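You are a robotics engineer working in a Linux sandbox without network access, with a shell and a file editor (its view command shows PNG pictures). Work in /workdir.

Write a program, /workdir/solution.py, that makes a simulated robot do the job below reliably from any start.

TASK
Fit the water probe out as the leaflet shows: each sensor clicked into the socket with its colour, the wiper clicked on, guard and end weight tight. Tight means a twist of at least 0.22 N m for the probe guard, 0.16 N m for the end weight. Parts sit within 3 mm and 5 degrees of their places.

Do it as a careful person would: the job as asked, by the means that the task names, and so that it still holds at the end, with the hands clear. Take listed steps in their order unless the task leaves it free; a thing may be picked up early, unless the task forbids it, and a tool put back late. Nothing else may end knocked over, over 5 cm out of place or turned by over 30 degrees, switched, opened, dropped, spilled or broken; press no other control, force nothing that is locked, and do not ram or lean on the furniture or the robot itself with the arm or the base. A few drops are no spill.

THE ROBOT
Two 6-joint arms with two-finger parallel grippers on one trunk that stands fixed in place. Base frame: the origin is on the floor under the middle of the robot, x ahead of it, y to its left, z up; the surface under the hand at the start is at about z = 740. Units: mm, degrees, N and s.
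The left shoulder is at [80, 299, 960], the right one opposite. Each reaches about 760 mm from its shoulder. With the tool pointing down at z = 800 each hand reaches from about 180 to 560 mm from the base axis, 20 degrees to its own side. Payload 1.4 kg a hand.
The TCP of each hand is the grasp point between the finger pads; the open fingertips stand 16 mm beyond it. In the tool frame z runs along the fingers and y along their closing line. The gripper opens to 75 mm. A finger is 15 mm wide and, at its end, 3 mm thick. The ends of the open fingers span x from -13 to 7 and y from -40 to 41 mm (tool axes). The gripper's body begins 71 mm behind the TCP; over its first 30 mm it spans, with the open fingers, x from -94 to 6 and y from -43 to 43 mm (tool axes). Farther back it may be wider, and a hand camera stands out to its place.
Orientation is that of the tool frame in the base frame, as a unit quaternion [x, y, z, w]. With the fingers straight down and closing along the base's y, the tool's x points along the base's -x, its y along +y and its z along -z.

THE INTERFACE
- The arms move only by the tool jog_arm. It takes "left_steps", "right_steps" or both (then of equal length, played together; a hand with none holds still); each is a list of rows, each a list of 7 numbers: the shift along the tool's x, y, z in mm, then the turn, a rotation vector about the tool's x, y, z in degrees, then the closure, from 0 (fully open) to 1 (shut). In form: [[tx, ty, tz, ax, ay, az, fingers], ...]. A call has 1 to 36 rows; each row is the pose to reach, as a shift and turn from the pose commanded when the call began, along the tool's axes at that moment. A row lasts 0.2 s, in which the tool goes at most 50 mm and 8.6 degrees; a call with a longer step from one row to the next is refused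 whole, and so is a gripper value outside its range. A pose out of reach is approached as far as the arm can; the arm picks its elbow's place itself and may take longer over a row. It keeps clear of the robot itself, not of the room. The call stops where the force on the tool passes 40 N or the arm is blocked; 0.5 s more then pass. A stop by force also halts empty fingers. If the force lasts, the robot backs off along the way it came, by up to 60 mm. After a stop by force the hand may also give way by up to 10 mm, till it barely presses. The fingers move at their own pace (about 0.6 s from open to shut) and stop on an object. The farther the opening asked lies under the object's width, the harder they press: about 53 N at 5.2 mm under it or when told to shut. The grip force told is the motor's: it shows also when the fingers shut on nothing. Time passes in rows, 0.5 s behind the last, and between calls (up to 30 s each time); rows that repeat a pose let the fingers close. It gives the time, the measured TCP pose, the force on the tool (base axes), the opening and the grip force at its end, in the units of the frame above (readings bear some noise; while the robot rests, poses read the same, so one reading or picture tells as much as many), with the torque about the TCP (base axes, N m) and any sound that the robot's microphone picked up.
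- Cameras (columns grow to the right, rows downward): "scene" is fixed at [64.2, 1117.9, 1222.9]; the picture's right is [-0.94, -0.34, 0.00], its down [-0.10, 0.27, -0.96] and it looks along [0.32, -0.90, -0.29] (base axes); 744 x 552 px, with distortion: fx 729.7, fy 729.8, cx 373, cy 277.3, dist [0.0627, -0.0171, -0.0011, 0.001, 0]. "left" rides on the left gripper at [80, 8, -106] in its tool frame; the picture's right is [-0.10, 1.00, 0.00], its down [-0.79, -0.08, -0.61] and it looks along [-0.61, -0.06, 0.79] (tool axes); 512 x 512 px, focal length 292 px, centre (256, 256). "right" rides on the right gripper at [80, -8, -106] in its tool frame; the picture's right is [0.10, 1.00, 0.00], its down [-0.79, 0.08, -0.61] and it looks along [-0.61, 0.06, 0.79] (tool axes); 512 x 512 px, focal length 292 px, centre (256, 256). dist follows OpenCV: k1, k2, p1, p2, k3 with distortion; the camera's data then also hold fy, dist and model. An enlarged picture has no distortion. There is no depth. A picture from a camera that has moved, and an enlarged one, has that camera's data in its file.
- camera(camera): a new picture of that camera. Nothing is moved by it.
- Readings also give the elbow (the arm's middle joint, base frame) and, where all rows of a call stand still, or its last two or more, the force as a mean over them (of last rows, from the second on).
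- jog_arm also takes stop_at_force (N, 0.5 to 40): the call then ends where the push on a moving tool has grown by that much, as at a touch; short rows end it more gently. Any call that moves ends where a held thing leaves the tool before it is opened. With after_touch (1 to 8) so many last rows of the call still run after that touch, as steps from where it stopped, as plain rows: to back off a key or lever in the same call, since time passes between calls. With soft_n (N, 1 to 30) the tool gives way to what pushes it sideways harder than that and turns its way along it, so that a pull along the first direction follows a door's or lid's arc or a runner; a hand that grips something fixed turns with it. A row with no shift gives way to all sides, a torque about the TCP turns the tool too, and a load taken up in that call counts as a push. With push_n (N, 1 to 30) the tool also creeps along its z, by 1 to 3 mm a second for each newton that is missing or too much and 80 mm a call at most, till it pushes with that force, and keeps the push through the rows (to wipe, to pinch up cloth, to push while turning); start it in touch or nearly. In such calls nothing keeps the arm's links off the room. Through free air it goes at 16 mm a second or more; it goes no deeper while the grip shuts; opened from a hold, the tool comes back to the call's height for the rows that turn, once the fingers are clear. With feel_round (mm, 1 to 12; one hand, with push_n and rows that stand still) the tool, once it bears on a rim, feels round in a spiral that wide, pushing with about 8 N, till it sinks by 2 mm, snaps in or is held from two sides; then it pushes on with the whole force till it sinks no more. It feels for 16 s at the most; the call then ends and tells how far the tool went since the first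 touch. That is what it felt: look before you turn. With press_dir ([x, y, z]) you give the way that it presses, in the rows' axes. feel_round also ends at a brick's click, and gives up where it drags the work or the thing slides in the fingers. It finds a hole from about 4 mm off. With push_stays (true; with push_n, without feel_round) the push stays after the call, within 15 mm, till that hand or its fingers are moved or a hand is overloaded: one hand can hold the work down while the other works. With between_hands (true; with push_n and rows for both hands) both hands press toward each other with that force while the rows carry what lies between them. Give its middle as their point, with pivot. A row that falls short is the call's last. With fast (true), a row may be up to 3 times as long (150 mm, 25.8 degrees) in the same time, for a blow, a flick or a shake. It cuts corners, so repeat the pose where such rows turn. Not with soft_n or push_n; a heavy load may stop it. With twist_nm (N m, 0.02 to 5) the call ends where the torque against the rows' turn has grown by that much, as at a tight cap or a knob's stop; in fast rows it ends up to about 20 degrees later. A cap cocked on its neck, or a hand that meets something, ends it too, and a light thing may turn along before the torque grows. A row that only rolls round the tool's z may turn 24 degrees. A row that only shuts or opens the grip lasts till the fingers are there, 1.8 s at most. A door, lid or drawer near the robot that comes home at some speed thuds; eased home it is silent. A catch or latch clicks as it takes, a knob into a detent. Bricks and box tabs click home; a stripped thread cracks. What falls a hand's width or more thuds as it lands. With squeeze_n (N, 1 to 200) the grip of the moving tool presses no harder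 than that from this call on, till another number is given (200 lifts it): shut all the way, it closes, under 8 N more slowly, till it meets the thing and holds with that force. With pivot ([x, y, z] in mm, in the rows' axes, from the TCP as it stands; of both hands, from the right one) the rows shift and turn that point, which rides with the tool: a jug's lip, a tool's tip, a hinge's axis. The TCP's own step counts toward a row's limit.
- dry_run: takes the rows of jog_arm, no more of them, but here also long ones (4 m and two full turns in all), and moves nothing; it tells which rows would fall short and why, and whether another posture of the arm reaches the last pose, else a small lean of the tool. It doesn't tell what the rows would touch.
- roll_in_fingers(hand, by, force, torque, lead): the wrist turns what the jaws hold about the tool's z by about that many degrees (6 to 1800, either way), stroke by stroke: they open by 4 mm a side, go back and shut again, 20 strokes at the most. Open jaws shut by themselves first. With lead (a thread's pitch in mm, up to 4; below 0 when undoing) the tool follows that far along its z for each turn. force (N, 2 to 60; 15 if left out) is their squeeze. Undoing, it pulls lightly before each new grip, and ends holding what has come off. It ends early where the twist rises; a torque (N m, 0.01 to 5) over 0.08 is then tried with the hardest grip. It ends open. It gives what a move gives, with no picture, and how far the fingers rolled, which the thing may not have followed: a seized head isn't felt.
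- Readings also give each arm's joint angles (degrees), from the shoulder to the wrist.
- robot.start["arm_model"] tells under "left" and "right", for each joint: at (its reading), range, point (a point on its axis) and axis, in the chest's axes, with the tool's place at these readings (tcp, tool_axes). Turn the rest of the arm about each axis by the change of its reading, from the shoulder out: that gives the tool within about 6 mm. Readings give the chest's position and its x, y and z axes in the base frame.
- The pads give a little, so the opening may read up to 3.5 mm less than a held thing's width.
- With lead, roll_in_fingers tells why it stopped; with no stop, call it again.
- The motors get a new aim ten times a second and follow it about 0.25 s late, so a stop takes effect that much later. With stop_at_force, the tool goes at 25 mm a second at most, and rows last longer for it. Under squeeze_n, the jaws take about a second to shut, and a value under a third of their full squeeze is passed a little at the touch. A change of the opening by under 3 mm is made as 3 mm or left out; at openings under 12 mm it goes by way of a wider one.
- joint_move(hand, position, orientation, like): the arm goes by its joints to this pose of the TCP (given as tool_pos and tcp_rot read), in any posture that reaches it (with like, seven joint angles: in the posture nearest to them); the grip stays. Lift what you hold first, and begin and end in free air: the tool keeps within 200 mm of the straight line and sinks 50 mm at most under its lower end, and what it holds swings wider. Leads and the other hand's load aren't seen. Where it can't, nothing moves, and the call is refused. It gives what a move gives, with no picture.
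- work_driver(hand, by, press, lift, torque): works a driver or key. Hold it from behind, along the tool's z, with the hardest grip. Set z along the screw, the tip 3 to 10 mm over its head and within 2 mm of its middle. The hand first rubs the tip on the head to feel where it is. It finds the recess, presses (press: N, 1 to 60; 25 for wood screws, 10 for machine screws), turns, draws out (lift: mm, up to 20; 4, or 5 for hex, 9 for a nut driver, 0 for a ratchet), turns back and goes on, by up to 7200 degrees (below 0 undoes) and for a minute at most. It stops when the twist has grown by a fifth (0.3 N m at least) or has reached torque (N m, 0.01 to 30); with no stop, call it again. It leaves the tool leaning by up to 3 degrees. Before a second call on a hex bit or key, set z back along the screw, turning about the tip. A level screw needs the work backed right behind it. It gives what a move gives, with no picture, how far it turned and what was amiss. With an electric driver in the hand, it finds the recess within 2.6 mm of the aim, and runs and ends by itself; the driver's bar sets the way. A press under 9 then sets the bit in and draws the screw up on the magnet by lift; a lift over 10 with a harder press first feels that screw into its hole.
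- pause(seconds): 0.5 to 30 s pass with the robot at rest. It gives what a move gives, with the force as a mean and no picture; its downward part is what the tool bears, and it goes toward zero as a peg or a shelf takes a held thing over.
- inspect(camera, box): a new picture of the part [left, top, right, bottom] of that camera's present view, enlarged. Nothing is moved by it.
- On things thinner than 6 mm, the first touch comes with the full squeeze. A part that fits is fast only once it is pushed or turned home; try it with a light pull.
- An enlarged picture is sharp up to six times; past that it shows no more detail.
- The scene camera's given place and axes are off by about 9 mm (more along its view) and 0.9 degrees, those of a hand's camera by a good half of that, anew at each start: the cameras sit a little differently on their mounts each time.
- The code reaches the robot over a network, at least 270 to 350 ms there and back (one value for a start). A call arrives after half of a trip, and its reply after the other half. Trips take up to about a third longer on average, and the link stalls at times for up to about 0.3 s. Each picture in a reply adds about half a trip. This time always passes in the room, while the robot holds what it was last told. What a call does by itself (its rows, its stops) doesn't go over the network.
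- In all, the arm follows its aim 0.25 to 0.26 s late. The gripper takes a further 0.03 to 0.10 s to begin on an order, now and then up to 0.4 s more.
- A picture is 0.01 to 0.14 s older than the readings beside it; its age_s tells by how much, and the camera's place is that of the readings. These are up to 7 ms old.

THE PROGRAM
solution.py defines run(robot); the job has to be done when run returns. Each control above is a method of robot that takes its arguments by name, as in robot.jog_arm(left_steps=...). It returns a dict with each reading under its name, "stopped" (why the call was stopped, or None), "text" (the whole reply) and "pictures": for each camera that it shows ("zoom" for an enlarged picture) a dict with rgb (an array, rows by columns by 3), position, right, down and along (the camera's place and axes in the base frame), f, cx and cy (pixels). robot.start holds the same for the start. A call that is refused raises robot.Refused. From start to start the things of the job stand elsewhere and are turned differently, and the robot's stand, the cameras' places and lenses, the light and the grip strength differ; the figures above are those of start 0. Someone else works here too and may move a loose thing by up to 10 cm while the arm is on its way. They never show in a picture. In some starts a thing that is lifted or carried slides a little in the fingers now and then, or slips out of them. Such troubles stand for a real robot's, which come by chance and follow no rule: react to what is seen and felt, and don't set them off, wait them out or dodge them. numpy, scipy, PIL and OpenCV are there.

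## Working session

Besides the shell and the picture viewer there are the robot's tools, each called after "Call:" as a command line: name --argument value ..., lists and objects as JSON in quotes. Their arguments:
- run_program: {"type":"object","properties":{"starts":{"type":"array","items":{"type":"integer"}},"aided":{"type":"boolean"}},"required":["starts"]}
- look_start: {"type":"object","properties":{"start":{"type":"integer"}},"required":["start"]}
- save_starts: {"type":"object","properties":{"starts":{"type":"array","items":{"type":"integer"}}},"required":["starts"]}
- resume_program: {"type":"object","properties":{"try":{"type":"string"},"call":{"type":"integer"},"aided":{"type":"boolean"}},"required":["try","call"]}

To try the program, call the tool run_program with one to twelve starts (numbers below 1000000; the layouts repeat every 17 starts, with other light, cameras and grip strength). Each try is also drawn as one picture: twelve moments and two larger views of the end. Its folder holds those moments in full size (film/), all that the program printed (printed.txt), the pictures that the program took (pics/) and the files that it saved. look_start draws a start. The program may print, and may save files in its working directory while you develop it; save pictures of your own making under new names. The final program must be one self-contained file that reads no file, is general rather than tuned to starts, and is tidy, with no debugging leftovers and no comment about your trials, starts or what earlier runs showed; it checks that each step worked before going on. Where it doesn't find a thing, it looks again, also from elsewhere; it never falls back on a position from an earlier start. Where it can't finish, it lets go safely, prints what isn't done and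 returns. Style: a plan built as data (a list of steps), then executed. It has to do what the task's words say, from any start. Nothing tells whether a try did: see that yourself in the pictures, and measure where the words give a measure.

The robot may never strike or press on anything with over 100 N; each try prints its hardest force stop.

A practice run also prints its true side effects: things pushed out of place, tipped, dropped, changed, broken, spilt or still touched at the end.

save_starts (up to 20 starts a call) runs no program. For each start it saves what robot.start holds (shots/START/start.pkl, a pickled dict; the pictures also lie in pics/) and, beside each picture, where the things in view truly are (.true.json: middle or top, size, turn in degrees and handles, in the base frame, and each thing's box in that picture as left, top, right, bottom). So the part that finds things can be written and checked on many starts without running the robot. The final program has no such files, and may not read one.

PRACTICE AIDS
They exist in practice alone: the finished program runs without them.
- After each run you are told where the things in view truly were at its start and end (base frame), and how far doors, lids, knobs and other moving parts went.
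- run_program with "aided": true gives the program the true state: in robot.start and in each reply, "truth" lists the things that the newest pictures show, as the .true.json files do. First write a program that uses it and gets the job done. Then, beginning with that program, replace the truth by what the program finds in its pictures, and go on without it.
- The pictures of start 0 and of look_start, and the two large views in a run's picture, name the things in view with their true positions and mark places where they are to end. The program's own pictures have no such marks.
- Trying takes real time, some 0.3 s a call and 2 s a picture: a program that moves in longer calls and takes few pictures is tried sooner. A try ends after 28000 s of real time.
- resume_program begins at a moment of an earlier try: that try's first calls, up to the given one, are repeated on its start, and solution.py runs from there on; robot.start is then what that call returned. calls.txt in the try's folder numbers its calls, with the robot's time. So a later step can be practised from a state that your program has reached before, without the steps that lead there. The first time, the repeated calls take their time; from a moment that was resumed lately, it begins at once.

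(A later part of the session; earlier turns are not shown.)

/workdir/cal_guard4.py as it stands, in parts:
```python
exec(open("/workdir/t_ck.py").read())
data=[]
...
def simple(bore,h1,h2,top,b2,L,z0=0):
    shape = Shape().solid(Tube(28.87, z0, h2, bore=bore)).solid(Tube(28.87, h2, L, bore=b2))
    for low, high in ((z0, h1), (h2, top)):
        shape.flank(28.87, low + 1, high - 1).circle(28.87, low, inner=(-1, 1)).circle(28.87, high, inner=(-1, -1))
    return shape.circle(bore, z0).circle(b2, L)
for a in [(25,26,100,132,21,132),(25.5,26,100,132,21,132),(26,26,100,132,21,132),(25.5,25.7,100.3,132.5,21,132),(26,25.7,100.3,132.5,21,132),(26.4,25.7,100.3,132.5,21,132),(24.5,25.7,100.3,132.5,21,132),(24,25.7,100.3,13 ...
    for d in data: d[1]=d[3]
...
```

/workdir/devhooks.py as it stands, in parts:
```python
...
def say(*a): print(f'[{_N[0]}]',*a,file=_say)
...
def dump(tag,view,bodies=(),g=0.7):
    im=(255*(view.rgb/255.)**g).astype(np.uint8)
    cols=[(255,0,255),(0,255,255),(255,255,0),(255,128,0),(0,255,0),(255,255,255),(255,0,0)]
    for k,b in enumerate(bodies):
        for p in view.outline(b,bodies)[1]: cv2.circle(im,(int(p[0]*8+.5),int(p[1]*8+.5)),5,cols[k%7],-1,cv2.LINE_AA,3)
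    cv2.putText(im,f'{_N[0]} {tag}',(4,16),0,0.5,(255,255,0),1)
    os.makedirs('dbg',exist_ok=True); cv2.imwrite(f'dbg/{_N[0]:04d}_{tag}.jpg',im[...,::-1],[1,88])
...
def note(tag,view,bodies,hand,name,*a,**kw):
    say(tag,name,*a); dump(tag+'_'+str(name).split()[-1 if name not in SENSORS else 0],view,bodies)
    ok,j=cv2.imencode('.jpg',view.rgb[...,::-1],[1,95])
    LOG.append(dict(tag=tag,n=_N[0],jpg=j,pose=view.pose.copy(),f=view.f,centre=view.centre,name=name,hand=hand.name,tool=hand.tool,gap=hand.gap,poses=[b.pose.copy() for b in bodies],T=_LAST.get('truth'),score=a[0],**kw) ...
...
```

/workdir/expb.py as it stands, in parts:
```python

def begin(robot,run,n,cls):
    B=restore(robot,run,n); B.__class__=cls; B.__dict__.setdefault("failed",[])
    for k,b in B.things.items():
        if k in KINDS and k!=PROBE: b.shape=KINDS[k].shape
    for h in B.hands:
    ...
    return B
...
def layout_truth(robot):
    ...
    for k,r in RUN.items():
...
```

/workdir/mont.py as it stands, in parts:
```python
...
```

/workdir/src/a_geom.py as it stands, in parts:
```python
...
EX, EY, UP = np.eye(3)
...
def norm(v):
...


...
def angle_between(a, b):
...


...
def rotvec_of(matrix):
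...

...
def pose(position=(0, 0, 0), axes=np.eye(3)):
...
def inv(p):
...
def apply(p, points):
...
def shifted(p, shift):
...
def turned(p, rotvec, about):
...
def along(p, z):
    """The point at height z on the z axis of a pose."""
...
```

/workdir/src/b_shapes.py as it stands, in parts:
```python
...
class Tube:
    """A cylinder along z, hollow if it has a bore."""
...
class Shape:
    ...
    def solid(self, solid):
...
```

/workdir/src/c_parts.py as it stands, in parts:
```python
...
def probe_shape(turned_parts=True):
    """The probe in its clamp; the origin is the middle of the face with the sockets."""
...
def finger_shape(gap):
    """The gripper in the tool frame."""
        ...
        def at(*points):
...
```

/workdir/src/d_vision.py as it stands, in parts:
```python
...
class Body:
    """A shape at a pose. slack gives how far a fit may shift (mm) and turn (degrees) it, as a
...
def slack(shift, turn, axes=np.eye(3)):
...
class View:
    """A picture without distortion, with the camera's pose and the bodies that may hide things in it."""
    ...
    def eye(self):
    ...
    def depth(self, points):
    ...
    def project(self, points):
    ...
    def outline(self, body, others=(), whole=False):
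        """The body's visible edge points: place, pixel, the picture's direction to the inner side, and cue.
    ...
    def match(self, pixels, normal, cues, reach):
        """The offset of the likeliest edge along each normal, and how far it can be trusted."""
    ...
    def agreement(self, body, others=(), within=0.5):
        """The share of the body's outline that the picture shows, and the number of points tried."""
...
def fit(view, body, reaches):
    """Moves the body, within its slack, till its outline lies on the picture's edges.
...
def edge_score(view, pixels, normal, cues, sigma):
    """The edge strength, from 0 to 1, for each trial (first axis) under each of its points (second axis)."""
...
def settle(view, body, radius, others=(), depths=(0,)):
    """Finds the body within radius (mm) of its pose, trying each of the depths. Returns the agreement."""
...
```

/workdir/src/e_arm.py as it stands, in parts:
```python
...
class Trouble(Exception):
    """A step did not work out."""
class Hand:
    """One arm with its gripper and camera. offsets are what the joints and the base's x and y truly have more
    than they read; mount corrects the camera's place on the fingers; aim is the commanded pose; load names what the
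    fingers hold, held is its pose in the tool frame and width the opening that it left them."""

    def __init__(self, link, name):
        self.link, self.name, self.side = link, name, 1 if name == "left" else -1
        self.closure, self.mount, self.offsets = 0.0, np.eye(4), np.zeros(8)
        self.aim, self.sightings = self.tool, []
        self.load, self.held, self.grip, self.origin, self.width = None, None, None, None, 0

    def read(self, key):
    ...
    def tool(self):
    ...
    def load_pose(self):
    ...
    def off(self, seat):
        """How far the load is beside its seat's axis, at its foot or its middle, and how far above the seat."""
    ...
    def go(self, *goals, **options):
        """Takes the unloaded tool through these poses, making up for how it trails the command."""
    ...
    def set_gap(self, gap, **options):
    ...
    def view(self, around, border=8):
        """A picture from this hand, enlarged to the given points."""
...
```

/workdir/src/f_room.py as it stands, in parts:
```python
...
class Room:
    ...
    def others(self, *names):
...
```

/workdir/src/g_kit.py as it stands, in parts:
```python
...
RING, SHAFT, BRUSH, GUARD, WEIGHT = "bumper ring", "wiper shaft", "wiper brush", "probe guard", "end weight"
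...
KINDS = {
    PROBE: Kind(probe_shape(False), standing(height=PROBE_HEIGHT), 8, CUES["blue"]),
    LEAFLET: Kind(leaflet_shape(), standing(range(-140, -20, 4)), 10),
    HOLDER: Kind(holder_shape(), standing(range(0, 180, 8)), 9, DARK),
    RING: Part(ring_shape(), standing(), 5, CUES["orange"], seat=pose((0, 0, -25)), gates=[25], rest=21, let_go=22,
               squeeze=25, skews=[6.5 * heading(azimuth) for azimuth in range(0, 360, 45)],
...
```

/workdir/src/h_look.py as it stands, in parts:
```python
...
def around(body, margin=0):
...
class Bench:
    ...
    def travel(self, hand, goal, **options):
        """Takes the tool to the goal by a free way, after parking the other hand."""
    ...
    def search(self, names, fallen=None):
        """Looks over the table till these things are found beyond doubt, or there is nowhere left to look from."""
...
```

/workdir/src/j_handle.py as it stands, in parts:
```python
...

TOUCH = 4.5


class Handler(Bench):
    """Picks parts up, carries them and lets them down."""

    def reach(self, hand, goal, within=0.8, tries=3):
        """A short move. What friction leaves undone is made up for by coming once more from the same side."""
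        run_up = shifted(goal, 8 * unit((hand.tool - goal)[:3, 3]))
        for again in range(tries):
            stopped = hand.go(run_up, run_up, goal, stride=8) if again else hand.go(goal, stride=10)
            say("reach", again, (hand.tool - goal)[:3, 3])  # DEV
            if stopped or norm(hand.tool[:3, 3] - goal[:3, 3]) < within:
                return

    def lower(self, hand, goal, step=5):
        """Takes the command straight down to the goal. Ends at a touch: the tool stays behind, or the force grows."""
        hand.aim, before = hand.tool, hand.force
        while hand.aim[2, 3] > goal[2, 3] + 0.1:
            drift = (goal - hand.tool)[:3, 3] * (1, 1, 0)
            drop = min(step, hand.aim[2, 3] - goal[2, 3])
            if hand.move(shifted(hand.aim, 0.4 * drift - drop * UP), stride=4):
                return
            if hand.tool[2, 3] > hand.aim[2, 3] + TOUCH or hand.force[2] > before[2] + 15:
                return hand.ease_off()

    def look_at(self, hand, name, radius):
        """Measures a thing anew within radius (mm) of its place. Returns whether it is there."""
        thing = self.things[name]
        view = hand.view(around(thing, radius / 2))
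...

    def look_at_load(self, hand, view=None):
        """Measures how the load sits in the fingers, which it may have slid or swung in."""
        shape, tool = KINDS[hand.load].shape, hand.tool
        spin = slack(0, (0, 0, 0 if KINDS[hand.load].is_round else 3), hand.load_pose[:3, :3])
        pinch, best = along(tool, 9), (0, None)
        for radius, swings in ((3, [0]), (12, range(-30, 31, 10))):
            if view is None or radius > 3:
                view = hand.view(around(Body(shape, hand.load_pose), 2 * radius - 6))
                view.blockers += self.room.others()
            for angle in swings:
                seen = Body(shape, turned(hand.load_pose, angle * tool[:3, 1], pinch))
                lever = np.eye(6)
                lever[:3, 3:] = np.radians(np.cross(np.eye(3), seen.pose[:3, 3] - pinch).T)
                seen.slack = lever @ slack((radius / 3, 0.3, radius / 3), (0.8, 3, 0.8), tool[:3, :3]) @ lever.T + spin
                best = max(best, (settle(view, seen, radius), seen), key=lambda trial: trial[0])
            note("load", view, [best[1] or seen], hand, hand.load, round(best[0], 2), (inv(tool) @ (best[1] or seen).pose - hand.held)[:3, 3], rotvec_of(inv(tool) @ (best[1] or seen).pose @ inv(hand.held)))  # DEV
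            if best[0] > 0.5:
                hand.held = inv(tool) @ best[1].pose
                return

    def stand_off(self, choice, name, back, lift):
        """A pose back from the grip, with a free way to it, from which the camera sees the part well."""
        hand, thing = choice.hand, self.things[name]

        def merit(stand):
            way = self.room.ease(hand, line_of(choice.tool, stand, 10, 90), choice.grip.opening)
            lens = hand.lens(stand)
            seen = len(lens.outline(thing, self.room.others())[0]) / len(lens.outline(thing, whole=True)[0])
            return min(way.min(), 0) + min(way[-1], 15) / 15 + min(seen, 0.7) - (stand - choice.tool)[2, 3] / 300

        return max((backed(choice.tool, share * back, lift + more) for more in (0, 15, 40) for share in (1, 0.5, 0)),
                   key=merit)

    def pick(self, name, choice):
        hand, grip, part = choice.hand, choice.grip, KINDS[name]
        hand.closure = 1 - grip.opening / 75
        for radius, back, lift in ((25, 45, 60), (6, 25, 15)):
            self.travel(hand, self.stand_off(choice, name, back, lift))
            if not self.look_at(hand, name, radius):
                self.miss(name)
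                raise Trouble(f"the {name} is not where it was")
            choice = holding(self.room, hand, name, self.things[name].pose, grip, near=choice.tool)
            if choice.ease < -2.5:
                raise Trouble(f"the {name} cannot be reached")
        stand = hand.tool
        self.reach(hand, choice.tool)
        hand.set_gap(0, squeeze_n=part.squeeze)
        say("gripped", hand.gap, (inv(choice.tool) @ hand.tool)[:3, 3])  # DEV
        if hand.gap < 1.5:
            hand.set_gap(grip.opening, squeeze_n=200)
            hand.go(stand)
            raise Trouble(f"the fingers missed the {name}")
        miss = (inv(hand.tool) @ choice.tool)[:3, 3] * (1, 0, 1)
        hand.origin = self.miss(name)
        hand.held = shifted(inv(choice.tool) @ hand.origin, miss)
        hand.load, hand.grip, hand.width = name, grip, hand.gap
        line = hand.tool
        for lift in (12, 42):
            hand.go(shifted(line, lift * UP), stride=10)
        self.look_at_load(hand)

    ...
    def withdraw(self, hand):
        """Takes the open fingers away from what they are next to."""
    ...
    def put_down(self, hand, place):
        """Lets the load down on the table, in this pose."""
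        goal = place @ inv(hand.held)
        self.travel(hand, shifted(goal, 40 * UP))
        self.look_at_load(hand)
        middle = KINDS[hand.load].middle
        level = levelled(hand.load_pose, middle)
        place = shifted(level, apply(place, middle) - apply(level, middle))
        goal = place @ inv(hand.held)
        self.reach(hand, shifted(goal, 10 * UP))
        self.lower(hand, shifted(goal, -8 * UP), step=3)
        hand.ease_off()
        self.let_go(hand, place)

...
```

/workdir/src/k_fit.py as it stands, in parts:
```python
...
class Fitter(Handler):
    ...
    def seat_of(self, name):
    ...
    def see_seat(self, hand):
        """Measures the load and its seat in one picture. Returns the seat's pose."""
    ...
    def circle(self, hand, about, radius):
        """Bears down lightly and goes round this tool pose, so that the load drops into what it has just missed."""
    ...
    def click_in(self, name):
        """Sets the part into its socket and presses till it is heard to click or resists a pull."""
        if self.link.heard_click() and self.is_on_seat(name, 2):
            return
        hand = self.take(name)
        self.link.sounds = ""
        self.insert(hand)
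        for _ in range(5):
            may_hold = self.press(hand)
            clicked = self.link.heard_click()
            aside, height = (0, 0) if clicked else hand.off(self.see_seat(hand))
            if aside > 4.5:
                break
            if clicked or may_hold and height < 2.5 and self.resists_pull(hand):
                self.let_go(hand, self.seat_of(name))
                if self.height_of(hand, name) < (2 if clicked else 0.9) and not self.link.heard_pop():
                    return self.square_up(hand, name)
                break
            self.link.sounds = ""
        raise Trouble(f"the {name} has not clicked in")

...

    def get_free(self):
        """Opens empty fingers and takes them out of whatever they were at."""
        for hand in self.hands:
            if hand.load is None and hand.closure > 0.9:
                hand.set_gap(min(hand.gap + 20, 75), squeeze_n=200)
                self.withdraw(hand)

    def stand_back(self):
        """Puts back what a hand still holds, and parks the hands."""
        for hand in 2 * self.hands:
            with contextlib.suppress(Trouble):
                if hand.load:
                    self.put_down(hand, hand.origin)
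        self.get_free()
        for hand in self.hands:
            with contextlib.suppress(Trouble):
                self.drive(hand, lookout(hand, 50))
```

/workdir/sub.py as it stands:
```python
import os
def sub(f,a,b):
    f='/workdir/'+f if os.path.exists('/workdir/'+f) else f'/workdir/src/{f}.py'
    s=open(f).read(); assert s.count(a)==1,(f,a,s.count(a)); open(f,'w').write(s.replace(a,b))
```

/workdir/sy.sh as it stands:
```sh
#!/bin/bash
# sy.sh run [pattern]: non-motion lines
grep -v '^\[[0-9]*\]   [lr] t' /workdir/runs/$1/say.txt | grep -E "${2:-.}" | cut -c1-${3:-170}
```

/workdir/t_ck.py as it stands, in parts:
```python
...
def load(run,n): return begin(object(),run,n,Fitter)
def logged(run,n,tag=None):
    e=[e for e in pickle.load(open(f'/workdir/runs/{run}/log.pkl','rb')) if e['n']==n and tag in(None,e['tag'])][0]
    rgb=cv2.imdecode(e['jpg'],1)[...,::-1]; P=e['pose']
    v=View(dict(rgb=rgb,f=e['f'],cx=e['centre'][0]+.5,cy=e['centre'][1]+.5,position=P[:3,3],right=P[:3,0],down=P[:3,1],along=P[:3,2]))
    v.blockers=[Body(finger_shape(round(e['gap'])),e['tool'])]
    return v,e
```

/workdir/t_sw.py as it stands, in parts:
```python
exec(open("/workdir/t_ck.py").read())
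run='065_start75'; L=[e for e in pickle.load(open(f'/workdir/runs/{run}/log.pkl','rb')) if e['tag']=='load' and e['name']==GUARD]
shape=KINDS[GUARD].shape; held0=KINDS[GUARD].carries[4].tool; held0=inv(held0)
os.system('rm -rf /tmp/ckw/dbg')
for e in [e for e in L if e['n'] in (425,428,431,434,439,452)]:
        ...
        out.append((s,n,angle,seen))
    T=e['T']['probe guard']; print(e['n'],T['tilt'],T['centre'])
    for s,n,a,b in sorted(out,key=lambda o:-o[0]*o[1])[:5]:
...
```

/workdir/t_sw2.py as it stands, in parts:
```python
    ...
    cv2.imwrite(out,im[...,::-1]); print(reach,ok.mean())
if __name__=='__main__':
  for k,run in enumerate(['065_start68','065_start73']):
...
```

```bash
cd /workdir && python3 - <<'E'
s=open('cal_guard4.py').read()
s=s[:s.index("for a in [(25,26")]+'''
sh=simple(26,26,100,132,21,132)
for d in data:
    for dd in (d[3],):
        b=Body(sh,dd,slack(1,1)); n0=len(d[0].outline(b)[0]); fit(d[0],b,(1,0.6,0.4)); n=len(d[0].outline(b)[0])
        if n<20: print(d[2],n0,n,(inv(dd)@b.pose).round(2), len(d[0].outline(b,whole=True)[0]), len(d[0].outline(Body(KINDS[GUARD].shape,dd))[0]), len(d[0].outline(Body(KINDS[GUARD].shape,d[1]))[0]))
'''
open('cal_guard5.py','w').write(s)
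E
python3 cal_guard5.py 2>&1 | tail -7 | cut -c1-250
```

```text
104
old [('load', [0.51, 0.52, 0.58], np.float64(-0.01)), ('look', [0.71, 0.72, 0.8], np.float64(0.0)), ('gauge', [0.78, 0.83, 0.85], np.float64(-0.13))]
load 0 0 [[ 1. -0.  0.  0.]
 [-0.  1.  0.  0.]
 [ 0.  0.  1.  0.]
 [ 0.  0.  0.  1.]] 115 24 24
```

```bash
cd /workdir && cp -r src src_bak10 && python3 - <<'E'
from sub import sub
sub('c_parts','''    shape = Shape().solid(Tube(28.87, 0, 100, bore=25)).solid(Tube(28.87, 100, 132, bore=22))''','''    shape = Shape().solid(Tube(28.87, 0, 100, bore=26)).solid(Tube(28.87, 100, 132, bore=22))''')
sub('c_parts','''    return shape.circle(25, 0).circle(22, 132)''','''    return shape.circle(26, 0).circle(21, 132)''')
E
cat > t_sw4.py <<'E'
exec(open("/workdir/t_ck.py").read())
import time
def slid_poses(view, shape, at, tool):
    shifts = np.array([(x, 0, z) for x in range(-14, 15, 2) for z in range(-8, 21, 2)]) @ tool[:3, :3].T
    trials = []
    for angle in range(-60, 61, 5):
        swung = turned(at, angle * tool[:3, 1], along(tool, 9))
        points, _, normal, cues = view.outline(Body(shape, swung))
        if len(points) > 30:
            some = slice(None, None, 1 + len(points) // 120)
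            scale = view.f / np.median(view.depth(points))
            scores = edge_score(view, view.project(points[some] + shifts[:, None]), normal[None, some], cues[some], 0.7*scale).mean(1)
            trials.append((scores.max(), angle, shifted(swung, shifts[scores.argmax()])))
    return sorted(trials, key=lambda t: -t[0])[:6]
def wide(v,shape,at,tool):
    out=[];pinch=along(tool,9)
    for s0,a,p in slid_poses(v,shape,at,tool):
        seen=Body(shape,p); lever=np.eye(6)
        lever[:3, 3:] = np.radians(np.cross(np.eye(3), seen.pose[:3, 3] - pinch).T)
        seen.slack = lever @ slack((1, 0.3, 1), (0.8, 3, 0.8), tool[:3, :3]) @ lever.T
        s=settle(v,seen,3); out.append((s,v.agreement(seen)[1],s0,a,seen))
    return sorted(out,key=lambda o:-o[0])
if __name__=='__main__':
  run='065_start75'; L=[e for e in pickle.load(open(f'/workdir/runs/{run}/log.pkl','rb')) if e['tag']=='load' and e['name']==GUARD]
  print([(e['n']) for e in L])
  shape=KINDS[GUARD].shape; held0=inv(KINDS[GUARD].carries[4].tool)
  os.system('rm -rf /tmp/ckw/dbg')
  for e in [e for e in L if e['n'] in (425,428,431,434,439,452)]:
    v,e=logged(run,e['n'],'load'); tool=e['tool']; t=time.time()
    out=wide(v,shape,tool@held0,tool)
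    T=e['T']['probe guard']; print(e['n'],T['tilt'],T['centre'],round(time.time()-t,2),'nominal',v.agreement(Body(shape,tool@held0)))
    for s,n,s0,a,b in out[:4]:
        print('   ',round(s,2),n,round(s0,2),a,rotvec_of(inv(tool)@b.pose@inv(held0)),'tilt',round(angle_between(b.pose[:3,2],UP)),along(b.pose,66), 'pinch',apply(inv(b.pose),along(tool,9)))
    _N[0]=e['n']; dump('sw',v,[out[0][4]])
E
python3 t_sw4.py; ./sy.sh 065_start75 'load.*guard' 170 | head -12
```

```text
[424, 425, 427, 428, 430, 431, 433, 434, 436, 438, 439, 441, 449, 451, 452, 454, 456, 457, 459, 460, 462, 463, 465, 475, 476, 479, 481, 484, 487, 488, 491, 494, 500, 503, 505, 507, 509, 510, 512, 513, 515, 516, 523, 524, 526, 527, 529, 530, 532, 534, 536, 537, 539, 540, 545, 547, 549, 551, 553, 555, 557, 564, 565, 567, 568, 573, 574, 576, 577, 579, 581, 583, 585, 589, 591, 592, 594, 596, 598, 600, 602, 609, 611, 613, 615, 617, 618]
425 104 [595.0, -264.0, 785.0] 0.46 nominal (0.23255813953488372, 301)
    0.89 410 0.66 15 [ 0.02 14.56  1.32] tilt 105 [ 597.5  -268.2   785.15] pinch [-9.26 -0.23 17.85]
    0.65 130 0.58 -40 [ -0.41 -40.42   0.64] tilt 51 [ 585.72 -274.33  836.39] pinch [ 0.95  0.75 19.21]
    0.61 130 0.61 -45 [ -0.9  -45.89   1.23] tilt 46 [ 584.92 -276.79  843.  ] pinch [ 2.91  1.18 16.49]
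    0.57 129 0.6 -60 [ -0.25 -59.96   0.24] tilt 33 [ 579.07 -284.02  853.97] pinch [ 3.88  0.31 11.63]
428 16 [532.0, 28.0, 1023.0] 0.44 nominal (0.25951557093425603, 289)
    0.85 396 0.61 15 [-0.58 14.62  1.31] tilt 15 [ 537.42   24.56 1024.16] pinch [-9.31 -0.15 17.78]
    0.66 125 0.55 -40 [  0.31 -39.93  -0.31] tilt 39 [ 499.66   -1.52 1016.5 ] pinch [-4.24  0.92 22.62]
    0.65 130 0.57 -45 [ -0.74 -45.42   1.01] tilt 45 [ 490.05   -9.94 1013.07] pinch [ 3.09  0.96 16.71]
    0.62 119 0.55 -35 [  0.01 -35.64  -0.06] tilt 35 [ 506.55    3.53 1018.34] pinch [-9.04  0.47 25.79]
431 10 [522.0, 19.0, 1019.0] 0.45 nominal (0.2629757785467128, 289)
    0.56 407 0.5 15 [-0.31 15.39  1.04] tilt 11 [ 527.43   14.52 1017.74] pinch [-7.35  0.37 19.93]
    0.56 123 0.49 -35 [ -0.35 -35.37   0.69] tilt 40 [ 484.17  -14.62 1009.44] pinch [ 4.95 -0.08 15.36]
    0.53 120 0.48 -30 [  0.2  -30.43  -0.46] tilt 35 [ 491.     -8.59 1011.81] pinch [ 0.52 -0.07 19.23]
    0.5 119 0.48 -25 [ -0.14 -27.46   0.3 ] tilt 32 [ 494.69   -7.14 1013.05] pinch [-0.98  0.17 20.34]
434 41 [539.0, 29.0, 1002.0] 0.42 nominal (0.31833910034602075, 289)
    0.59 408 0.51 15 [-0.39 15.66  0.94] tilt 42 [ 542.48   24.9  1003.14] pinch [-6.81  0.67 20.13]
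    0.58 127 0.47 -45 [ -0.49 -44.12   0.73] tilt 18 [ 500.59   -4.7  1018.4 ] pinch [ 1.03  1.09 18.44]
    0.54 125 0.48 -40 [ -0.14 -38.71   0.41] tilt 13 [ 511.15    3.1  1015.97] pinch [-6.78  1.13 23.99]
    0.52 377 0.49 10 [ 0.17 11.91  0.14] tilt 38 [ 537.89   24.81 1005.66] pinch [-5.21 -1.25 21.02]
439 58 [549.0, 38.0, 983.0] 0.42 nominal (0.25951557093425603, 289)
    0.6 409 0.53 15 [-0.42 15.68  0.87] tilt 60 [551.19  33.86 985.11] pinch [-7.04  0.62 19.84]
    0.59 128 0.49 -60 [  0.01 -60.64   0.05] tilt 17 [ 499.76   -1.33 1018.33] pinch [ 3.55  0.52 12.13]
    0.51 125 0.47 -40 [  0.42 -40.09  -0.26] tilt 4 [ 524.72   15.54 1008.17] pinch [-8.49  1.45 24.98]
    0.47 129 0.5 -45 [  0.08 -44.8   -0.17] tilt 2 [ 509.68    6.63 1017.55] pinch [ 5.43  0.   16.12]
452 67 [555.0, 43.0, 968.0] 0.41 nominal (0.2698961937716263, 289)
    0.61 406 0.52 15 [-0.44 15.26  0.85] tilt 68 [556.57  39.77 969.22] pinch [-7.56  0.39 19.65]
    0.55 125 0.46 -35 [  0.48 -37.53  -0.44] tilt 15 [533.98  24.4  996.37] pinch [-8.09  1.   24.82]
    0.52 361 0.48 10 [-0.38  9.8   0.34] tilt 62 [552.35  38.98 974.97] pinch [-5.03 -0.98 21.35]
    0.48 123 0.48 -45 [ -0.27 -47.74   0.32] tilt 5 [ 520.08   14.72 1009.2 ] pinch [ 2.69  0.11 15.51]
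[424] load probe guard 0.39 [1.05 1.96 1.31] [ 0.14  0.92 -0.15]
[425] load probe guard 0.48 [ 3.66 -0.49 -1.83] [-0.11 21.23  0.64]
[427] load probe guard 0.4 [2.76 2.38 1.78] [-0.06  1.72  0.23]
[428] load probe guard 0.57 [ 8.2  -0.63  7.02] [-0.19  4.81  1.09]
[430] load probe guard 0.41 [-2.16  2.39 -1.43] [-0.04  0.41 -0.36]
[431] load probe guard 0.55 [-8.78  0.91  9.92] [  0.06 -31.7   -0.03]
[433] load probe guard 0.47 [ 0.17 -0.03 -0.01] [ 0.12 -0.06 -0.08]
[434] load probe guard 0.53 [-4.6  -1.26  0.16] [ -0.39 -18.1    0.27]
[436] load probe guard 0.51 [ 1.22  0.51 -0.7 ] [ 0.66  1.23 -0.46]
[438] load probe guard 0.48 [-0.02 -0.13 -0.16] [ 0.29 -0.2  -0.22]
[439] load probe guard 0.59 [-6.65 -0.2   0.31] [ -0.06 -17.08   0.03]
[441] load probe guard 0.52 [-0.54 -0.46 -0.15] [ 0.12 -0.65 -0.03]
```

```bash
cd /workdir && cat > st_load2.py <<'E'
exec(open("/workdir/t_ck.py").read())
import collections
S=collections.defaultdict(list)
for d in sorted(glob.glob('/workdir/runs/06[25]*')):
    if d.endswith('75'): continue
    ALL=pickle.load(open(d+'/log.pkl','rb'))
    for k,e in enumerate(ALL):
        if e['tag']!='load': continue
        rgb=cv2.imdecode(e['jpg'],1)[...,::-1]; P=e['pose']
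        v=View(dict(rgb=rgb,f=e['f'],cx=e['centre'][0]+.5,cy=e['centre'][1]+.5,position=P[:3,3],right=P[:3,0],down=P[:3,1],along=P[:3,2]))
        v.blockers=[Body(finger_shape(round(e['gap'])),e['tool'])]
        pr=[x for x in ALL[:k] if x['tag']=='probe']
        if pr and pr[-1]['n']==e['n']:
            p=pr[-1]; at=p['poses'][0]; v.blockers+=[Body(probe_shape(),at)]+[Body(KINDS[n].shape,at@KINDS[n].seat) for n in p['fitted']]
        b=Body(KINDS[e['name']].shape,e['poses'][0],slack(.5,.5)); fit(v,b,(.7,.5,.4))
        s,n=v.agreement(b)
        S['sensor' if 'sensor' in e['name'] else e['name']].append((s,n,d[-11:],e['n']))
for k,v in S.items():
    a=np.array([x[:2] for x in v]); print(k,len(a),'score',np.percentile(a[:,0],[0,1,5,50]).round(2),'n',np.percentile(a[:,1],[0,1,5,50]).round())
    print('    ',[(round(x[0],2),x[1],x[2],x[3]) for x in sorted(v)[:5]])
E
python3 st_load2.py
```

```text
bumper ring 142 score [0.66 0.69 0.79 0.95] n [115. 116. 119. 144.]
     [(0.66, 162, '065_start65', 76), (0.68, 162, '065_start65', 74), (0.71, 150, '065_start64', 78), (0.75, 157, '065_start72', 107), (0.75, 149, '065_start64', 80)]
sensor 483 score [0.83 0.85 0.88 0.96] n [116. 119. 130. 156.]
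     [(0.83, 166, '065_start74', 142), (0.83, 150, '065_start70', 246), (0.84, 167, '062_start52', 150), (0.84, 162, '065_start69', 135), (0.85, 165, '062_start54', 135)]
wiper shaft 205 score [0.79 0.82 0.85 0.96] n [ 64.  78. 109. 189.]
     [(0.79, 190, '062_start56', 228), (0.81, 111, '062_start52', 290), (0.82, 152, '062_start56', 243), (0.83, 148, '065_start68', 257), (0.83, 190, '062_start56', 230)]
wiper brush 139 score [0.76 0.81 0.84 0.94] n [ 62.  63.  67. 123.]
     [(0.76, 74, '062_start51', 307), (0.81, 72, '062_start51', 311), (0.81, 73, '062_start51', 300), (0.81, 63, '065_start68', 304), (0.82, 72, '062_start51', 302)]
probe guard 199 score [0.59 0.63 0.7  0.79] n [ 30.  73. 181. 253.]
     [(0.59, 249, '065_start57', 431), (0.62, 247, '065_start57', 433), (0.63, 247, '065_start57', 429), (0.67, 301, '065_start70', 387), (0.68, 250, '062_start55', 377)]
end weight 106 score [0.83 0.83 0.85 0.93] n [158. 164. 173. 207.]
     [(0.83, 207, '062_start54', 602), (0.83, 208, '065_start57', 550), (0.83, 205, '062_start56', 623), (0.84, 164, '062_start55', 509), (0.84, 180, '062_start55', 503)]
```

```bash
cd /workdir && cat st_press.py | head -40; cat devhooks.py | sed -n 1,200p | grep -n "def " ; grep -n "def rel" -A6 devhooks.py; ./sy.sh 065_start75 'press|rel|TROUBLE|STEP' 150 | sed -n 1,400p | grep -n TROUBLE | head
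```

```text
import glob,re,sys
import numpy as np
for d in sorted(sum((glob.glob(f'/workdir/runs/{p}_*') for p in sys.argv[1:]),[])):
    if d.endswith('064_start65'): continue
    for part in open(d+'/say.txt').read().split('] STEP ')[1:]:
        ev=[]
        for l in part.split('\n'):
            m=re.search(r'\] press (\d+) .*(True|False)$',l)
            if m:
                if ev and ev[-1][0]=='P' and m.group(1)!='4': ev.pop()
                ev.append(f"P{m.group(1)}{'*' if m.group(2)=='True' else ''}")
            m=re.search(r'\] rel \[([^\]]*)\]',l)
            if m:
                r=[float(x) for x in m.group(1).split()]; s=f"(a{np.hypot(*r[:2]):.1f} h{r[2]:.1f} t{np.hypot(*r[3:]):.0f})"
                if ev and ev[-1][0]=='(': ev.pop()
                ev.append(s)
            if '] pull' in l: ev.append('pull'+l.split()[2])
            if 'passed its limit' in l: ev.append('STOP')
        if sum(e[0]=='P' for e in ev)>1 or 'STOP' in ev or any(e.startswith('pull') for e in ev): print(d[14:],part[:12],' '.join(ev))
6:def say(*a): print(f'[{_N[0]}]',*a,file=_say)
8:def _call(self,control,**arguments):
25:def dump(tag,view,bodies=(),g=0.7):
32:def keep(tag,view,**kw):
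34:def save_log(): pickle.dump(LOG,open('log.pkl','wb')); pickle.dump(CALLS,open('calls.pkl','wb'))
36:    def persistent_id(self,o):
40:    def persistent_load(self,p): return _LAST['robot'] if p=='robot' else globals()[p[2:]]
41:def checkpoint(robot,obj,tag=''):
44:def restore(robot,run,n):
49:def from_truth(T):
59:def note(tag,view,bodies,hand,name,*a,**kw):
63:def rel(h,P):
65:def true_rel(n):
63:def rel(h,P):
64-    r=inv(P)@h.tool@h.held; return np.r_[r[:3,3],np.degrees(r[:2,2])].round(1)
65-def true_rel(n):
66-    t=_LAST.get('truth',{}).get(TN[n]); return t and ('T',*map(int,t['centre'][:2]),int(t['foot_top_z'][0]),int(t['yaw']),t['tilt'])
68:[283] TROUBLE the blue sensor has not clicked in ('T', 501, 18, 842, -150, 7)
152:[571] TROUBLE the probe is not to be made out ('T', 574, 59, 888, -24, 100)
172:[621] TROUBLE the probe is not to be made out ('T', 572, 51, 902, -32, 97)
174:[624] TROUBLE the probe is not to be made out ('T', 497, 2, 935, -128, 29)
176:[627] TROUBLE the probe is not to be made out ('T', 526, 21, 959, -129, 16)
178:[630] TROUBLE the probe is not to be made out ('T', 525, 23, 959, -129, 15)
180:[633] TROUBLE the probe is not to be made out ('T', 525, 21, 958, -129, 15)
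```

```bash
cd /workdir && python3 st_press.py 062 065 | cut -c1-230 | tail -50
```

```text
062_start47 green sensor (a0.2 h1.6 t0) P12 (a0.7 h0.7 t1) pull3.83 P12*
062_start48 wiper brush  (a1.1 h5.6 t1) P4 (a1.4 h2.5 t1) P16 (a2.5 h1.5 t2) pull7.55 P4 (a2.8 h1.0 t2) P12*
062_start52 green sensor (a0.2 h0.4 t2) P12 (a0.6 h0.5 t2) pull3.58 P16*
062_start54 wiper brush  (a0.8 h1.4 t1) P20 (a0.7 h0.1 t1) pull0.1
065_start57 yellow senso (a0.5 h9.8 t0) P4 (a0.9 h0.9 t1) P16*
065_start71 wiper shaft  (a1.1 h1.1 t0) P20 (a0.4 h0.1 t1) pull0.1
065_start73 red sensor 4 (a0.9 h2.0 t0) P24 STOP
065_start74 green sensor (a0.6 h9.5 t0) P4 (a1.8 h0.4 t1) P16*
065_start75 blue sensor  (a1.6 h9.7 t2) P4 (a0.8 h4.6 t7) P24 STOP (a0.4 h4.5 t7) P20 STOP (a0.4 h4.6 t7) P20 STOP (a0.4 h4.7 t7) P20 STOP (a0.1 h4.9 t7)
065_start75 probe guard  (a16.4 h77.0 t2) STOP (a36.2 h94.1 t15) STOP STOP (a33.7 h87.4 t6) STOP (a32.8 h88.0 t7) STOP (a31.6 h89.2 t8) STOP (a31.9 h88.3 t8) STOP (a31.3 h88.2 t7) STOP (a30.6 h88.1 t6) STOP (a29.7 h89.0 t6) STOP S
```

```bash
cd /workdir && cat > st_cum.py <<'E'
import glob,re,sys,numpy as np,collections
R=collections.defaultdict(list)
for d in sorted(sum((glob.glob(f'/workdir/runs/{p}_*') for p in sys.argv[1:]),[])):
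    cum=np.zeros(6); worst=np.zeros(2); name=None
    for l in open(d+'/say.txt').read().split('\n')+['] gripped']:
        if '] gripped' in l:
            if name: R[name].append((*worst.round(1),d[14:]))
            cum=np.zeros(6); worst=np.zeros(2); name=None
        m=re.search(r'\] load (.*?) ([\d.]+) \[([^\]]*)\] \[([^\]]*)\]',l)
        if m and float(m.group(2))>0.5:
            name='sensor' if 'sensor' in m.group(1) else m.group(1)
            cum+=np.array([float(x) for x in (m.group(3)+' '+m.group(4)).split()]); worst=np.maximum(worst,[np.linalg.norm(cum[:3]),np.linalg.norm(cum[3:])])
for k,v in R.items():
    print(k,len(v),'shift',[(float(a),c[4:]) for a,b,c in sorted(v)[-5:]],'\n    turn',[(float(b),c[4:]) for a,b,c in sorted(v,key=lambda x:x[1])[-5:]])
E
python3 st_cum.py 060 061 062 065 2>&1 | cut -c1-260
```

```text
wiper shaft 29 shift [(3.3, 'start71'), (3.8, 'start55'), (4.0, 'start72'), (5.3, 'start50'), (5.7, 'start52')] 
    turn [(2.1, 'start71'), (2.3, 'start51'), (2.5, 'start73'), (2.9, 'start72'), (3.4, 'start52')]
wiper brush 26 shift [(2.2, 'start50'), (2.3, 'start52'), (2.3, 'start48'), (2.5, 'start69'), (2.7, 'start56')] 
    turn [(3.3, 'start52'), (3.4, 'start69'), (3.5, 'start48'), (6.9, 'start48'), (7.5, 'start65')]
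bumper ring 22 shift [(3.0, 'start69'), (3.3, 'start65'), (3.6, 'start64'), (3.8, 'start70'), (4.3, 'start51')] 
    turn [(1.4, 'start65'), (1.4, 'start69'), (2.0, 'start70'), (2.7, 'start55'), (6.1, 'start51')]
sensor 88 shift [(3.1, 'start74'), (3.1, 'start50'), (3.6, 'start55'), (4.2, 'start48'), (13.2, 'start75')] 
    turn [(2.6, 'start64'), (2.6, 'start69'), (2.8, 'start55'), (3.5, 'start72'), (10.7, 'start75')]
probe guard 33 shift [(2.0, 'start69'), (2.1, 'start71'), (2.1, 'start70'), (2.2, 'start52'), (29.0, 'start75')] 
    turn [(1.3, 'start49'), (1.5, 'start57'), (1.8, 'start73'), (1.9, 'start56'), (136.0, 'start75')]
end weight 22 shift [(1.1, 'start72'), (1.1, 'start70'), (1.4, 'start55'), (1.4, 'start64'), (2.8, 'start68')] 
    turn [(0.9, 'start47'), (0.9, 'start57'), (1.1, 'start50'), (2.2, 'start68'), (2.5, 'start64')]
```

```bash
cd /workdir && python3 - <<'E'
from sub import sub
import re
s=open('src/j_handle.py').read()
a=s.index("    def look_at_load(self, hand, view=None):"); b=s.index("    def stand_off(")
s=s[:a]+'''    def view_of_load(self, hand, margin):
        view = hand.view(around(Body(KINDS[hand.load].shape, hand.load_pose), margin))
        view.blockers += self.room.others()
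        return view

    def look_at_load(self, hand, view=None):
        """Measures how the load sits in the fingers, which it may have slid or swung in."""
        part, tool, view = KINDS[hand.load], hand.tool, view or self.view_of_load(hand, 0)
        score, count, seen = fit_in_grip(view, part, hand.load_pose, tool)
        if count < 40:
            return
        if score < 0.7:
            view = self.view_of_load(hand, 18)
            trials = [fit_in_grip(view, part, at, tool) for at in slid_poses(view, part, hand.load_pose, tool)]
            score, count, seen = max(trials, key=lambda trial: (trial[0] - 0.3) * np.sqrt(trial[1]))
        note("load", view, [Body(part.shape, seen)], hand, hand.load, round(score, 2), (inv(tool) @ seen - hand.held)[:3, 3], rotvec_of(inv(tool) @ seen @ inv(hand.held)), count, "wide" * ("trials" in dir()))  # DEV
        if score < 0.5:
            raise Trouble(f"the {hand.load} is not to be made out in the fingers")
        hand.held = inv(tool) @ seen
        shift, turn = norm((hand.held - hand.taken)[:3, 3]), norm(rotvec_of(hand.held @ inv(hand.taken)))
        if isinstance(part, Screw) and (shift > 5 or turn > 6):
            raise Trouble(f"the {hand.load} has slid in the fingers")

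'''+s[b:]
s=s.replace('''TOUCH = 4.5

''','''TOUCH = 4.5
PINCH = 9


def fit_in_grip(view, part, at, tool):
    """Fits a part that the pads hold at about this pose. Returns the agreement, the points tried and the pose."""
    lever = np.eye(6)
    lever[:3, 3:] = np.radians(np.cross(np.eye(3), at[:3, 3] - along(tool, PINCH)).T)
    seen = Body(part.shape, at, lever @ slack((1, 0.3, 1), (0.8, 3, 0.8), tool[:3, :3]) @ lever.T
                + slack(0, (0, 0, 0 if part.is_round else 3), at[:3, :3]))
    settle(view, seen, 3)
    return *view.agreement(seen), seen.pose


def slid_poses(view, part, at, tool):
    """This pose of a part between the pads, and the likeliest of those that it can slide and swing into."""
    shifts = np.array([(x, 0, z) for x in range(-16, 17, 2) for z in range(-10, 21, 2)]) @ tool[:3, :3].T
    trials = []
    for angle in range(-60, 61, 5):
        swung = turned(at, angle * tool[:3, 1], along(tool, PINCH))
        points, _, normal, cues = view.outline(Body(part.shape, swung))
        if len(points) >= 40:
            some, scale = slice(None, None, 1 + len(points) // 120), view.f / np.median(view.depth(points))
            pixels = view.project(points[some] + shifts[:, None])
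            scores = edge_score(view, pixels, normal[None, some], cues[some], 0.7 * scale).mean(1)
            trials.append((scores.max() * len(points) ** 0.15, shifted(swung, shifts[scores.argmax()])))
    return [at] + [swung for _, swung in sorted(trials, key=lambda trial: -trial[0])[:6]]

''')
s=s.replace("        hand.held = shifted(inv(choice.tool) @ hand.origin, miss)","        hand.held = hand.taken = shifted(inv(choice.tool) @ hand.origin, miss)")
s=s.replace('''        self.travel(hand, shifted(goal, 40 * UP))
        self.look_at_load(hand)
''','''        self.travel(hand, shifted(goal, 40 * UP))
        with contextlib.suppress(Trouble):
            self.look_at_load(hand)
''')
open('src/j_handle.py','w').write(s)
sub('e_arm','''fingers hold, held is its pose in the tool frame and width the opening that it left them."""''','''fingers hold, origin is where it stood, held its pose in the tool frame, taken what that was at first, and width
    the opening that it left them."""''')
sub('e_arm','''        self.load, self.held, self.grip, self.origin, self.width = None, None, None, None, 0''','''        self.load, self.grip, self.width = None, None, 0
        self.origin = self.held = self.taken = None''')
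sub('k_fit','''            aside, height = (0, 0) if clicked else hand.off(self.see_seat(hand))
            if aside > 4.5:
                break
''','''            aside, height = (0, 0) if clicked else hand.off(self.see_seat(hand))
            if aside > 4.5 or angle_between(hand.load_pose[:3, 2], UP) > 6:
                break
''')
sub('k_fit','''    def get_free(self):
        """Opens empty fingers and takes them out of whatever they were at."""
        for hand in self.hands:
            if hand.load is None and hand.closure > 0.9:
                hand.set_gap(min(hand.gap + 20, 75), squeeze_n=200)
                self.withdraw(hand)

    def stand_back(self):
        """Puts back what a hand still holds, and parks the hands."""
        for hand in 2 * self.hands:
            with contextlib.suppress(Trouble):
                if hand.load:
                    self.put_down(hand, hand.origin)
        self.get_free()
        for hand in self.hands:
''','''    def back_out(self, hand):
        """Takes the load straight up, if it is among its gates."""
        aside, height = hand.off(self.seat_of(hand.load))
        rise = KINDS[hand.load].gates[0] + 20 - height
        if aside < 30 and rise > 0:
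            hand.go(shifted(hand.tool, rise * UP), stride=6)

    def get_free(self, put_back=Screw):
        """Takes the hands out of whatever they were at, and puts loads of this kind back where they stood."""
        for hand in self.hands:
            if hand.load:
                self.back_out(hand)
                if isinstance(KINDS[hand.load], put_back):
                    self.put_down(hand, hand.origin)
            elif hand.closure > 0.9:
                hand.set_gap(min(hand.gap + 20, 75), squeeze_n=200)
                self.withdraw(hand)

    def stand_back(self):
        """Puts back what a hand still holds, and parks the hands."""
        for _ in range(3):
            with contextlib.suppress(Trouble):
                self.get_free(put_back=Part)
        for hand in self.hands:
''')
E
grep -n "def angle_between" -A3 src/a_geom.py devhooks.py expb.py; grep -n "def " src/a_geom.py
```

```text
src/a_geom.py:49:def angle_between(a, b):
src/a_geom.py-50-    return float(np.degrees(np.arccos(np.clip(unit(a) @ unit(b), -1, 1))))
src/a_geom.py-51-
src/a_geom.py-52-
25:def vec(*values):
29:def norm(v):
33:def unit(v):
37:def heading(azimuth):
41:def azimuth_of(v):
45:def wrap(angle):
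49:def angle_between(a, b):
53:def rotation(rotvec):
57:def rotvec_of(matrix):
61:def swing(a, b):
69:def pose(position=(0, 0, 0), axes=np.eye(3)):
75:def inv(p):
79:def apply(p, points):
83:def shifted(p, shift):
87:def turned(p, rotvec, about):
92:def along(p, z):
97:def line_of(a, b, stride, turn):
105:def upright(position, azimuth=0):
109:def pointing(position, axis):
113:def pitched(position, azimuth, pitch):
```

```bash
cd /workdir && python3 - <<'E'
from sub import sub
sub('k_fit','''    def get_free(self, put_back=Screw):
        """Takes the hands out of whatever they were at, and puts loads of this kind back where they stood."""
        for hand in self.hands:
            if hand.load:
                self.back_out(hand)
                if isinstance(KINDS[hand.load], put_back):
                    self.put_down(hand, hand.origin)
''','''    def get_free(self, for_good=False):
        """Takes the hands out of whatever they were at. A load goes back where it stood, unless it is a light one
        that can be fitted as it is held."""
        for hand in self.hands:
            if hand.load:
                self.back_out(hand)
                if for_good or isinstance(KINDS[hand.load], Screw) or hand.grip not in KINDS[hand.load].grips:
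                    self.put_down(hand, hand.origin)
''')
sub('k_fit','self.get_free(put_back=Part)','self.get_free(for_good=True)')
E
cat > t_wide.py <<'E'
exec(open("/workdir/t_ck.py").read())
rng=np.random.default_rng(0); bad=0; tot=0; res=[]
for d in sorted(glob.glob('/workdir/runs/06[25]*')):
    if d.endswith('75'): continue
    ALL=pickle.load(open(d+'/log.pkl','rb'))
    for k,e in enumerate(ALL):
        if e['tag']!='load' or e['name'] not in sys.argv[1:] or rng.random()>0.3: continue
        rgb=cv2.imdecode(e['jpg'],1)[...,::-1]; P=e['pose']; tool=e['tool']; part=KINDS[e['name']]
        v=View(dict(rgb=rgb,f=e['f'],cx=e['centre'][0]+.5,cy=e['centre'][1]+.5,position=P[:3,3],right=P[:3,0],down=P[:3,1],along=P[:3,2]))
        v.blockers=[Body(finger_shape(round(e['gap'])),e['tool'])]
        pr=[x for x in ALL[:k] if x['tag']=='probe']
        if pr and pr[-1]['n']==e['n']:
            p=pr[-1]; at=p['poses'][0]; v.blockers+=[Body(probe_shape(),at)]+[Body(KINDS[n].shape,at@KINDS[n].seat) for n in p['fitted']]
        s0,n0,true=fit_in_grip(v,part,e['poses'][0],tool)
        if n0<40: continue
        for mode in (0,1):
            sh=rng.uniform([-8,0,-12],[8,0,2])*mode*rng.random(); a=rng.uniform(-25,25)*mode*rng.random()
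            at=turned(shifted(true,tool[:3,:3]@sh),a*tool[:3,1],along(tool,9))
            s,n,seen=fit_in_grip(v,part,at,tool); w=False
            if n<40: continue
            if s<0.7 or not mode:
                trials=[fit_in_grip(v,part,x,tool) for x in slid_poses(v,part,at,tool)]; w=True
                s,n,seen=max(trials,key=lambda t:(t[0]-.3)*np.sqrt(t[1]))
            err=norm((seen-true)[:3,3]),angle_between(seen[:3,2],true[:3,2]); tot+=1
            if err[0]>1.5 or err[1]>3: bad+=1; print(d[-7:],e['n'],mode,'wide' if w else 'narrow',sh.round(),round(a),'true',round(s0,2),n0,'got',round(s,2),n,np.round(err,1))
print(bad,tot)
E
time python3 t_wide.py "probe guard" "end weight"
```

```text
start47 488 1 narrow [-1.  0. -4.] -3 true 0.92 207 got 0.77 212 [3.  3.3]
start49 645 1 narrow [ 1.  0. -4.] 1 true 0.97 158 got 0.92 159 [2.8 0.1]
start56 629 1 narrow [ 4.  0. -3.] 2 true 0.94 206 got 0.77 208 [1.9 0.2]
start56 632 1 wide [-4.  0. -7.] -8 true 0.94 175 got 0.82 184 [2.3 0.3]
start57 427 0 wide [-0.  0. -0.] 0 true 0.68 299 got 0.7 332 [25.8 11.1]
start64 373 1 narrow [ 1.  0. -3.] -3 true 0.9 239 got 0.76 226 [1.  3.1]
start65 407 1 wide [ 1.  0. -1.] 4 true 0.93 154 got 0.66 119 [2.7 6.4]
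start72 583 1 wide [-2.  0.  0.] -14 true 0.96 203 got 0.7 212 [17.1  2.1]
start74 391 1 wide [ -1.   0. -11.] -1 true 0.83 155 got 0.6 132 [3.4 6.1]
9 172
real	1m37.136s
user	1m35.258s
sys	0m10.342s
```

```bash
cd /workdir && cat > t_w57.py <<'E'
exec(open("/workdir/t_ck.py").read())
def show(v,b,out):
    im=(255*(v.rgb/255.)**0.5).astype(np.uint8); im=cv2.resize(im,None,fx=1.4,fy=1.4,interpolation=cv2.INTER_CUBIC)
    points,pixels,normal,cues=v.outline(b); reach=max(1.2,0.5*v.f/np.median(v.depth(points)))
    off,trust=v.match(pixels,normal,cues,1.5*reach); ok=(abs(off)<reach)&(trust>0.2)
    for p,o,t in zip(pixels,ok,trust): cv2.circle(im,(int((p[0]+.5)*1.4*8),int((p[1]+.5)*1.4*8)),9,((0,255,0) if t>0.6 else (255,255,0)) if o else (255,0,0),-1,cv2.LINE_AA,3)
    cv2.imwrite(out,im[...,::-1])
v,e=logged('065_start57',427,'load'); part=KINDS[GUARD]; tool=e['tool']; print(e['T']['probe guard'])
tr=[fit_in_grip(v,part,x,tool) for x in slid_poses(v,part,e['poses'][0],tool)]
for s,n,p in tr: print(round(s,2),n,round(angle_between(p[:3,2],UP),1),along(p,66),apply(inv(p),along(tool,9)))
show(v,Body(part.shape,tr[0][2]),'/workdir/tmp/g0.png'); show(v,Body(part.shape,max(tr,key=lambda t:(t[0]-.3)*np.sqrt(t[1]))[2]),'/workdir/tmp/g1.png')
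E
python3 t_w57.py; python3 mont.py tmp/m.png 2 716 tmp/g0.png tmp/g1.png; ./sy.sh 065_start57 'guard' 150 | head -20
```

```text
{'name': 'probe guard', 'centre': [559.0, -41.0, 1030.0], 'size': [58.0, 58.0, 132.0], 'yaw': -140.0, 'tilt': 2, 'foot_top_z': [963.0, 1097.0]}
0.68 299 1.2 [ 550.37  -38.67 1030.69] [ 4.75  0.83 14.18]
0.68 299 1.2 [ 550.37  -38.67 1030.69] [ 4.75  0.83 14.18]
0.41 274 14.9 [ 554.63  -37.75 1028.46] [-13.15  -0.8   18.1 ]
0.43 322 5.9 [ 558.28  -35.11 1032.38] [ 0.56  0.96 12.2 ]
0.59 299 2.3 [ 547.07  -41.69 1030.71] [ 5.94  1.31 13.79]
0.71 332 10.0 [ 558.36  -33.93 1016.19] [-11.71  -1.9   30.11]
0.41 321 10.4 [ 555.69  -36.57 1031.76] [ 7.49  2.02 13.57]
[39] confirm probe guard 0.85 [ 480. -188.  768.] -1 ('T', 489, -191, 740, -167, 90)
[357] CHECKPOINT 357 probe guard
[357] STEP probe guard 62 499.8
[391] choice probe guard right 13 26 True
[393] look probe guard 0.97 [ 543.43 -174.57  768.48] [ 0.64 -3.27 -0.52] [-0.02  0.3   0.36] ('T', 489, -191, 740, -167, 90)
[395] look probe guard 0.96 [ 543.34 -175.87  769.26] [-0.08 -1.31  0.78] [-0.04  0.17 -0.21] ('T', 489, -191, 740, -167, 90)
[400] load probe guard 0.89 [-0.66 -0.08  0.29] [ 0.18 -0.04  0.62]
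[402] load probe guard 0.8 [-0.2  -0.06  0.12] [0.12 0.07 0.24]
[415] choice probe guard right 4 21 False
[417] look probe guard 0.8 [ 447.33 -248.13  769.86] [3.6  2.58 0.86] [-0.13 -0.03  0.49] ('T', 442, -185, 737, 13, 90)
[419] look probe guard 0.74 [ 447.52 -249.34  769.49] [ 0.19 -1.21 -0.36] [ 0.04  0.01 -0.28] ('T', 442, -185, 737, 13, 90)
[425] load probe guard 0.6 [ 0.28 -0.19  0.25] [ 0.05  0.06 -0.46]
[427] probe probe guard 0.9 [-0.21  0.72  0.32] [ 0.05  0.14 -0.41]
[427] load probe guard 0.56 [-0.32  0.06  0.4 ] [ 0.04 -0.08  0.01]
[429] probe probe guard 0.83 [0.57 1.34 0.39] [ 0.56  0.04 -0.46]
[429] load probe guard 0.64 [-0.65  0.12  0.46] [ 0.29  0.46 -0.52]
[431] probe probe guard 0.86 [ 1.38 -0.49  0.37] [ 0.52  0.13 -0.6 ]
[431] load probe guard 0.6 [-0.26  0.15  0.38] [ 0.14 -0.1  -0.34]
[433] probe probe guard 0.83 [ 1.47 -0.77  0.45] [ 0.47  0.21 -0.64]
[433] load probe guard 0.61 [-0.07  0.01  0.03] [-0.07 -0.05 -0.07]
```

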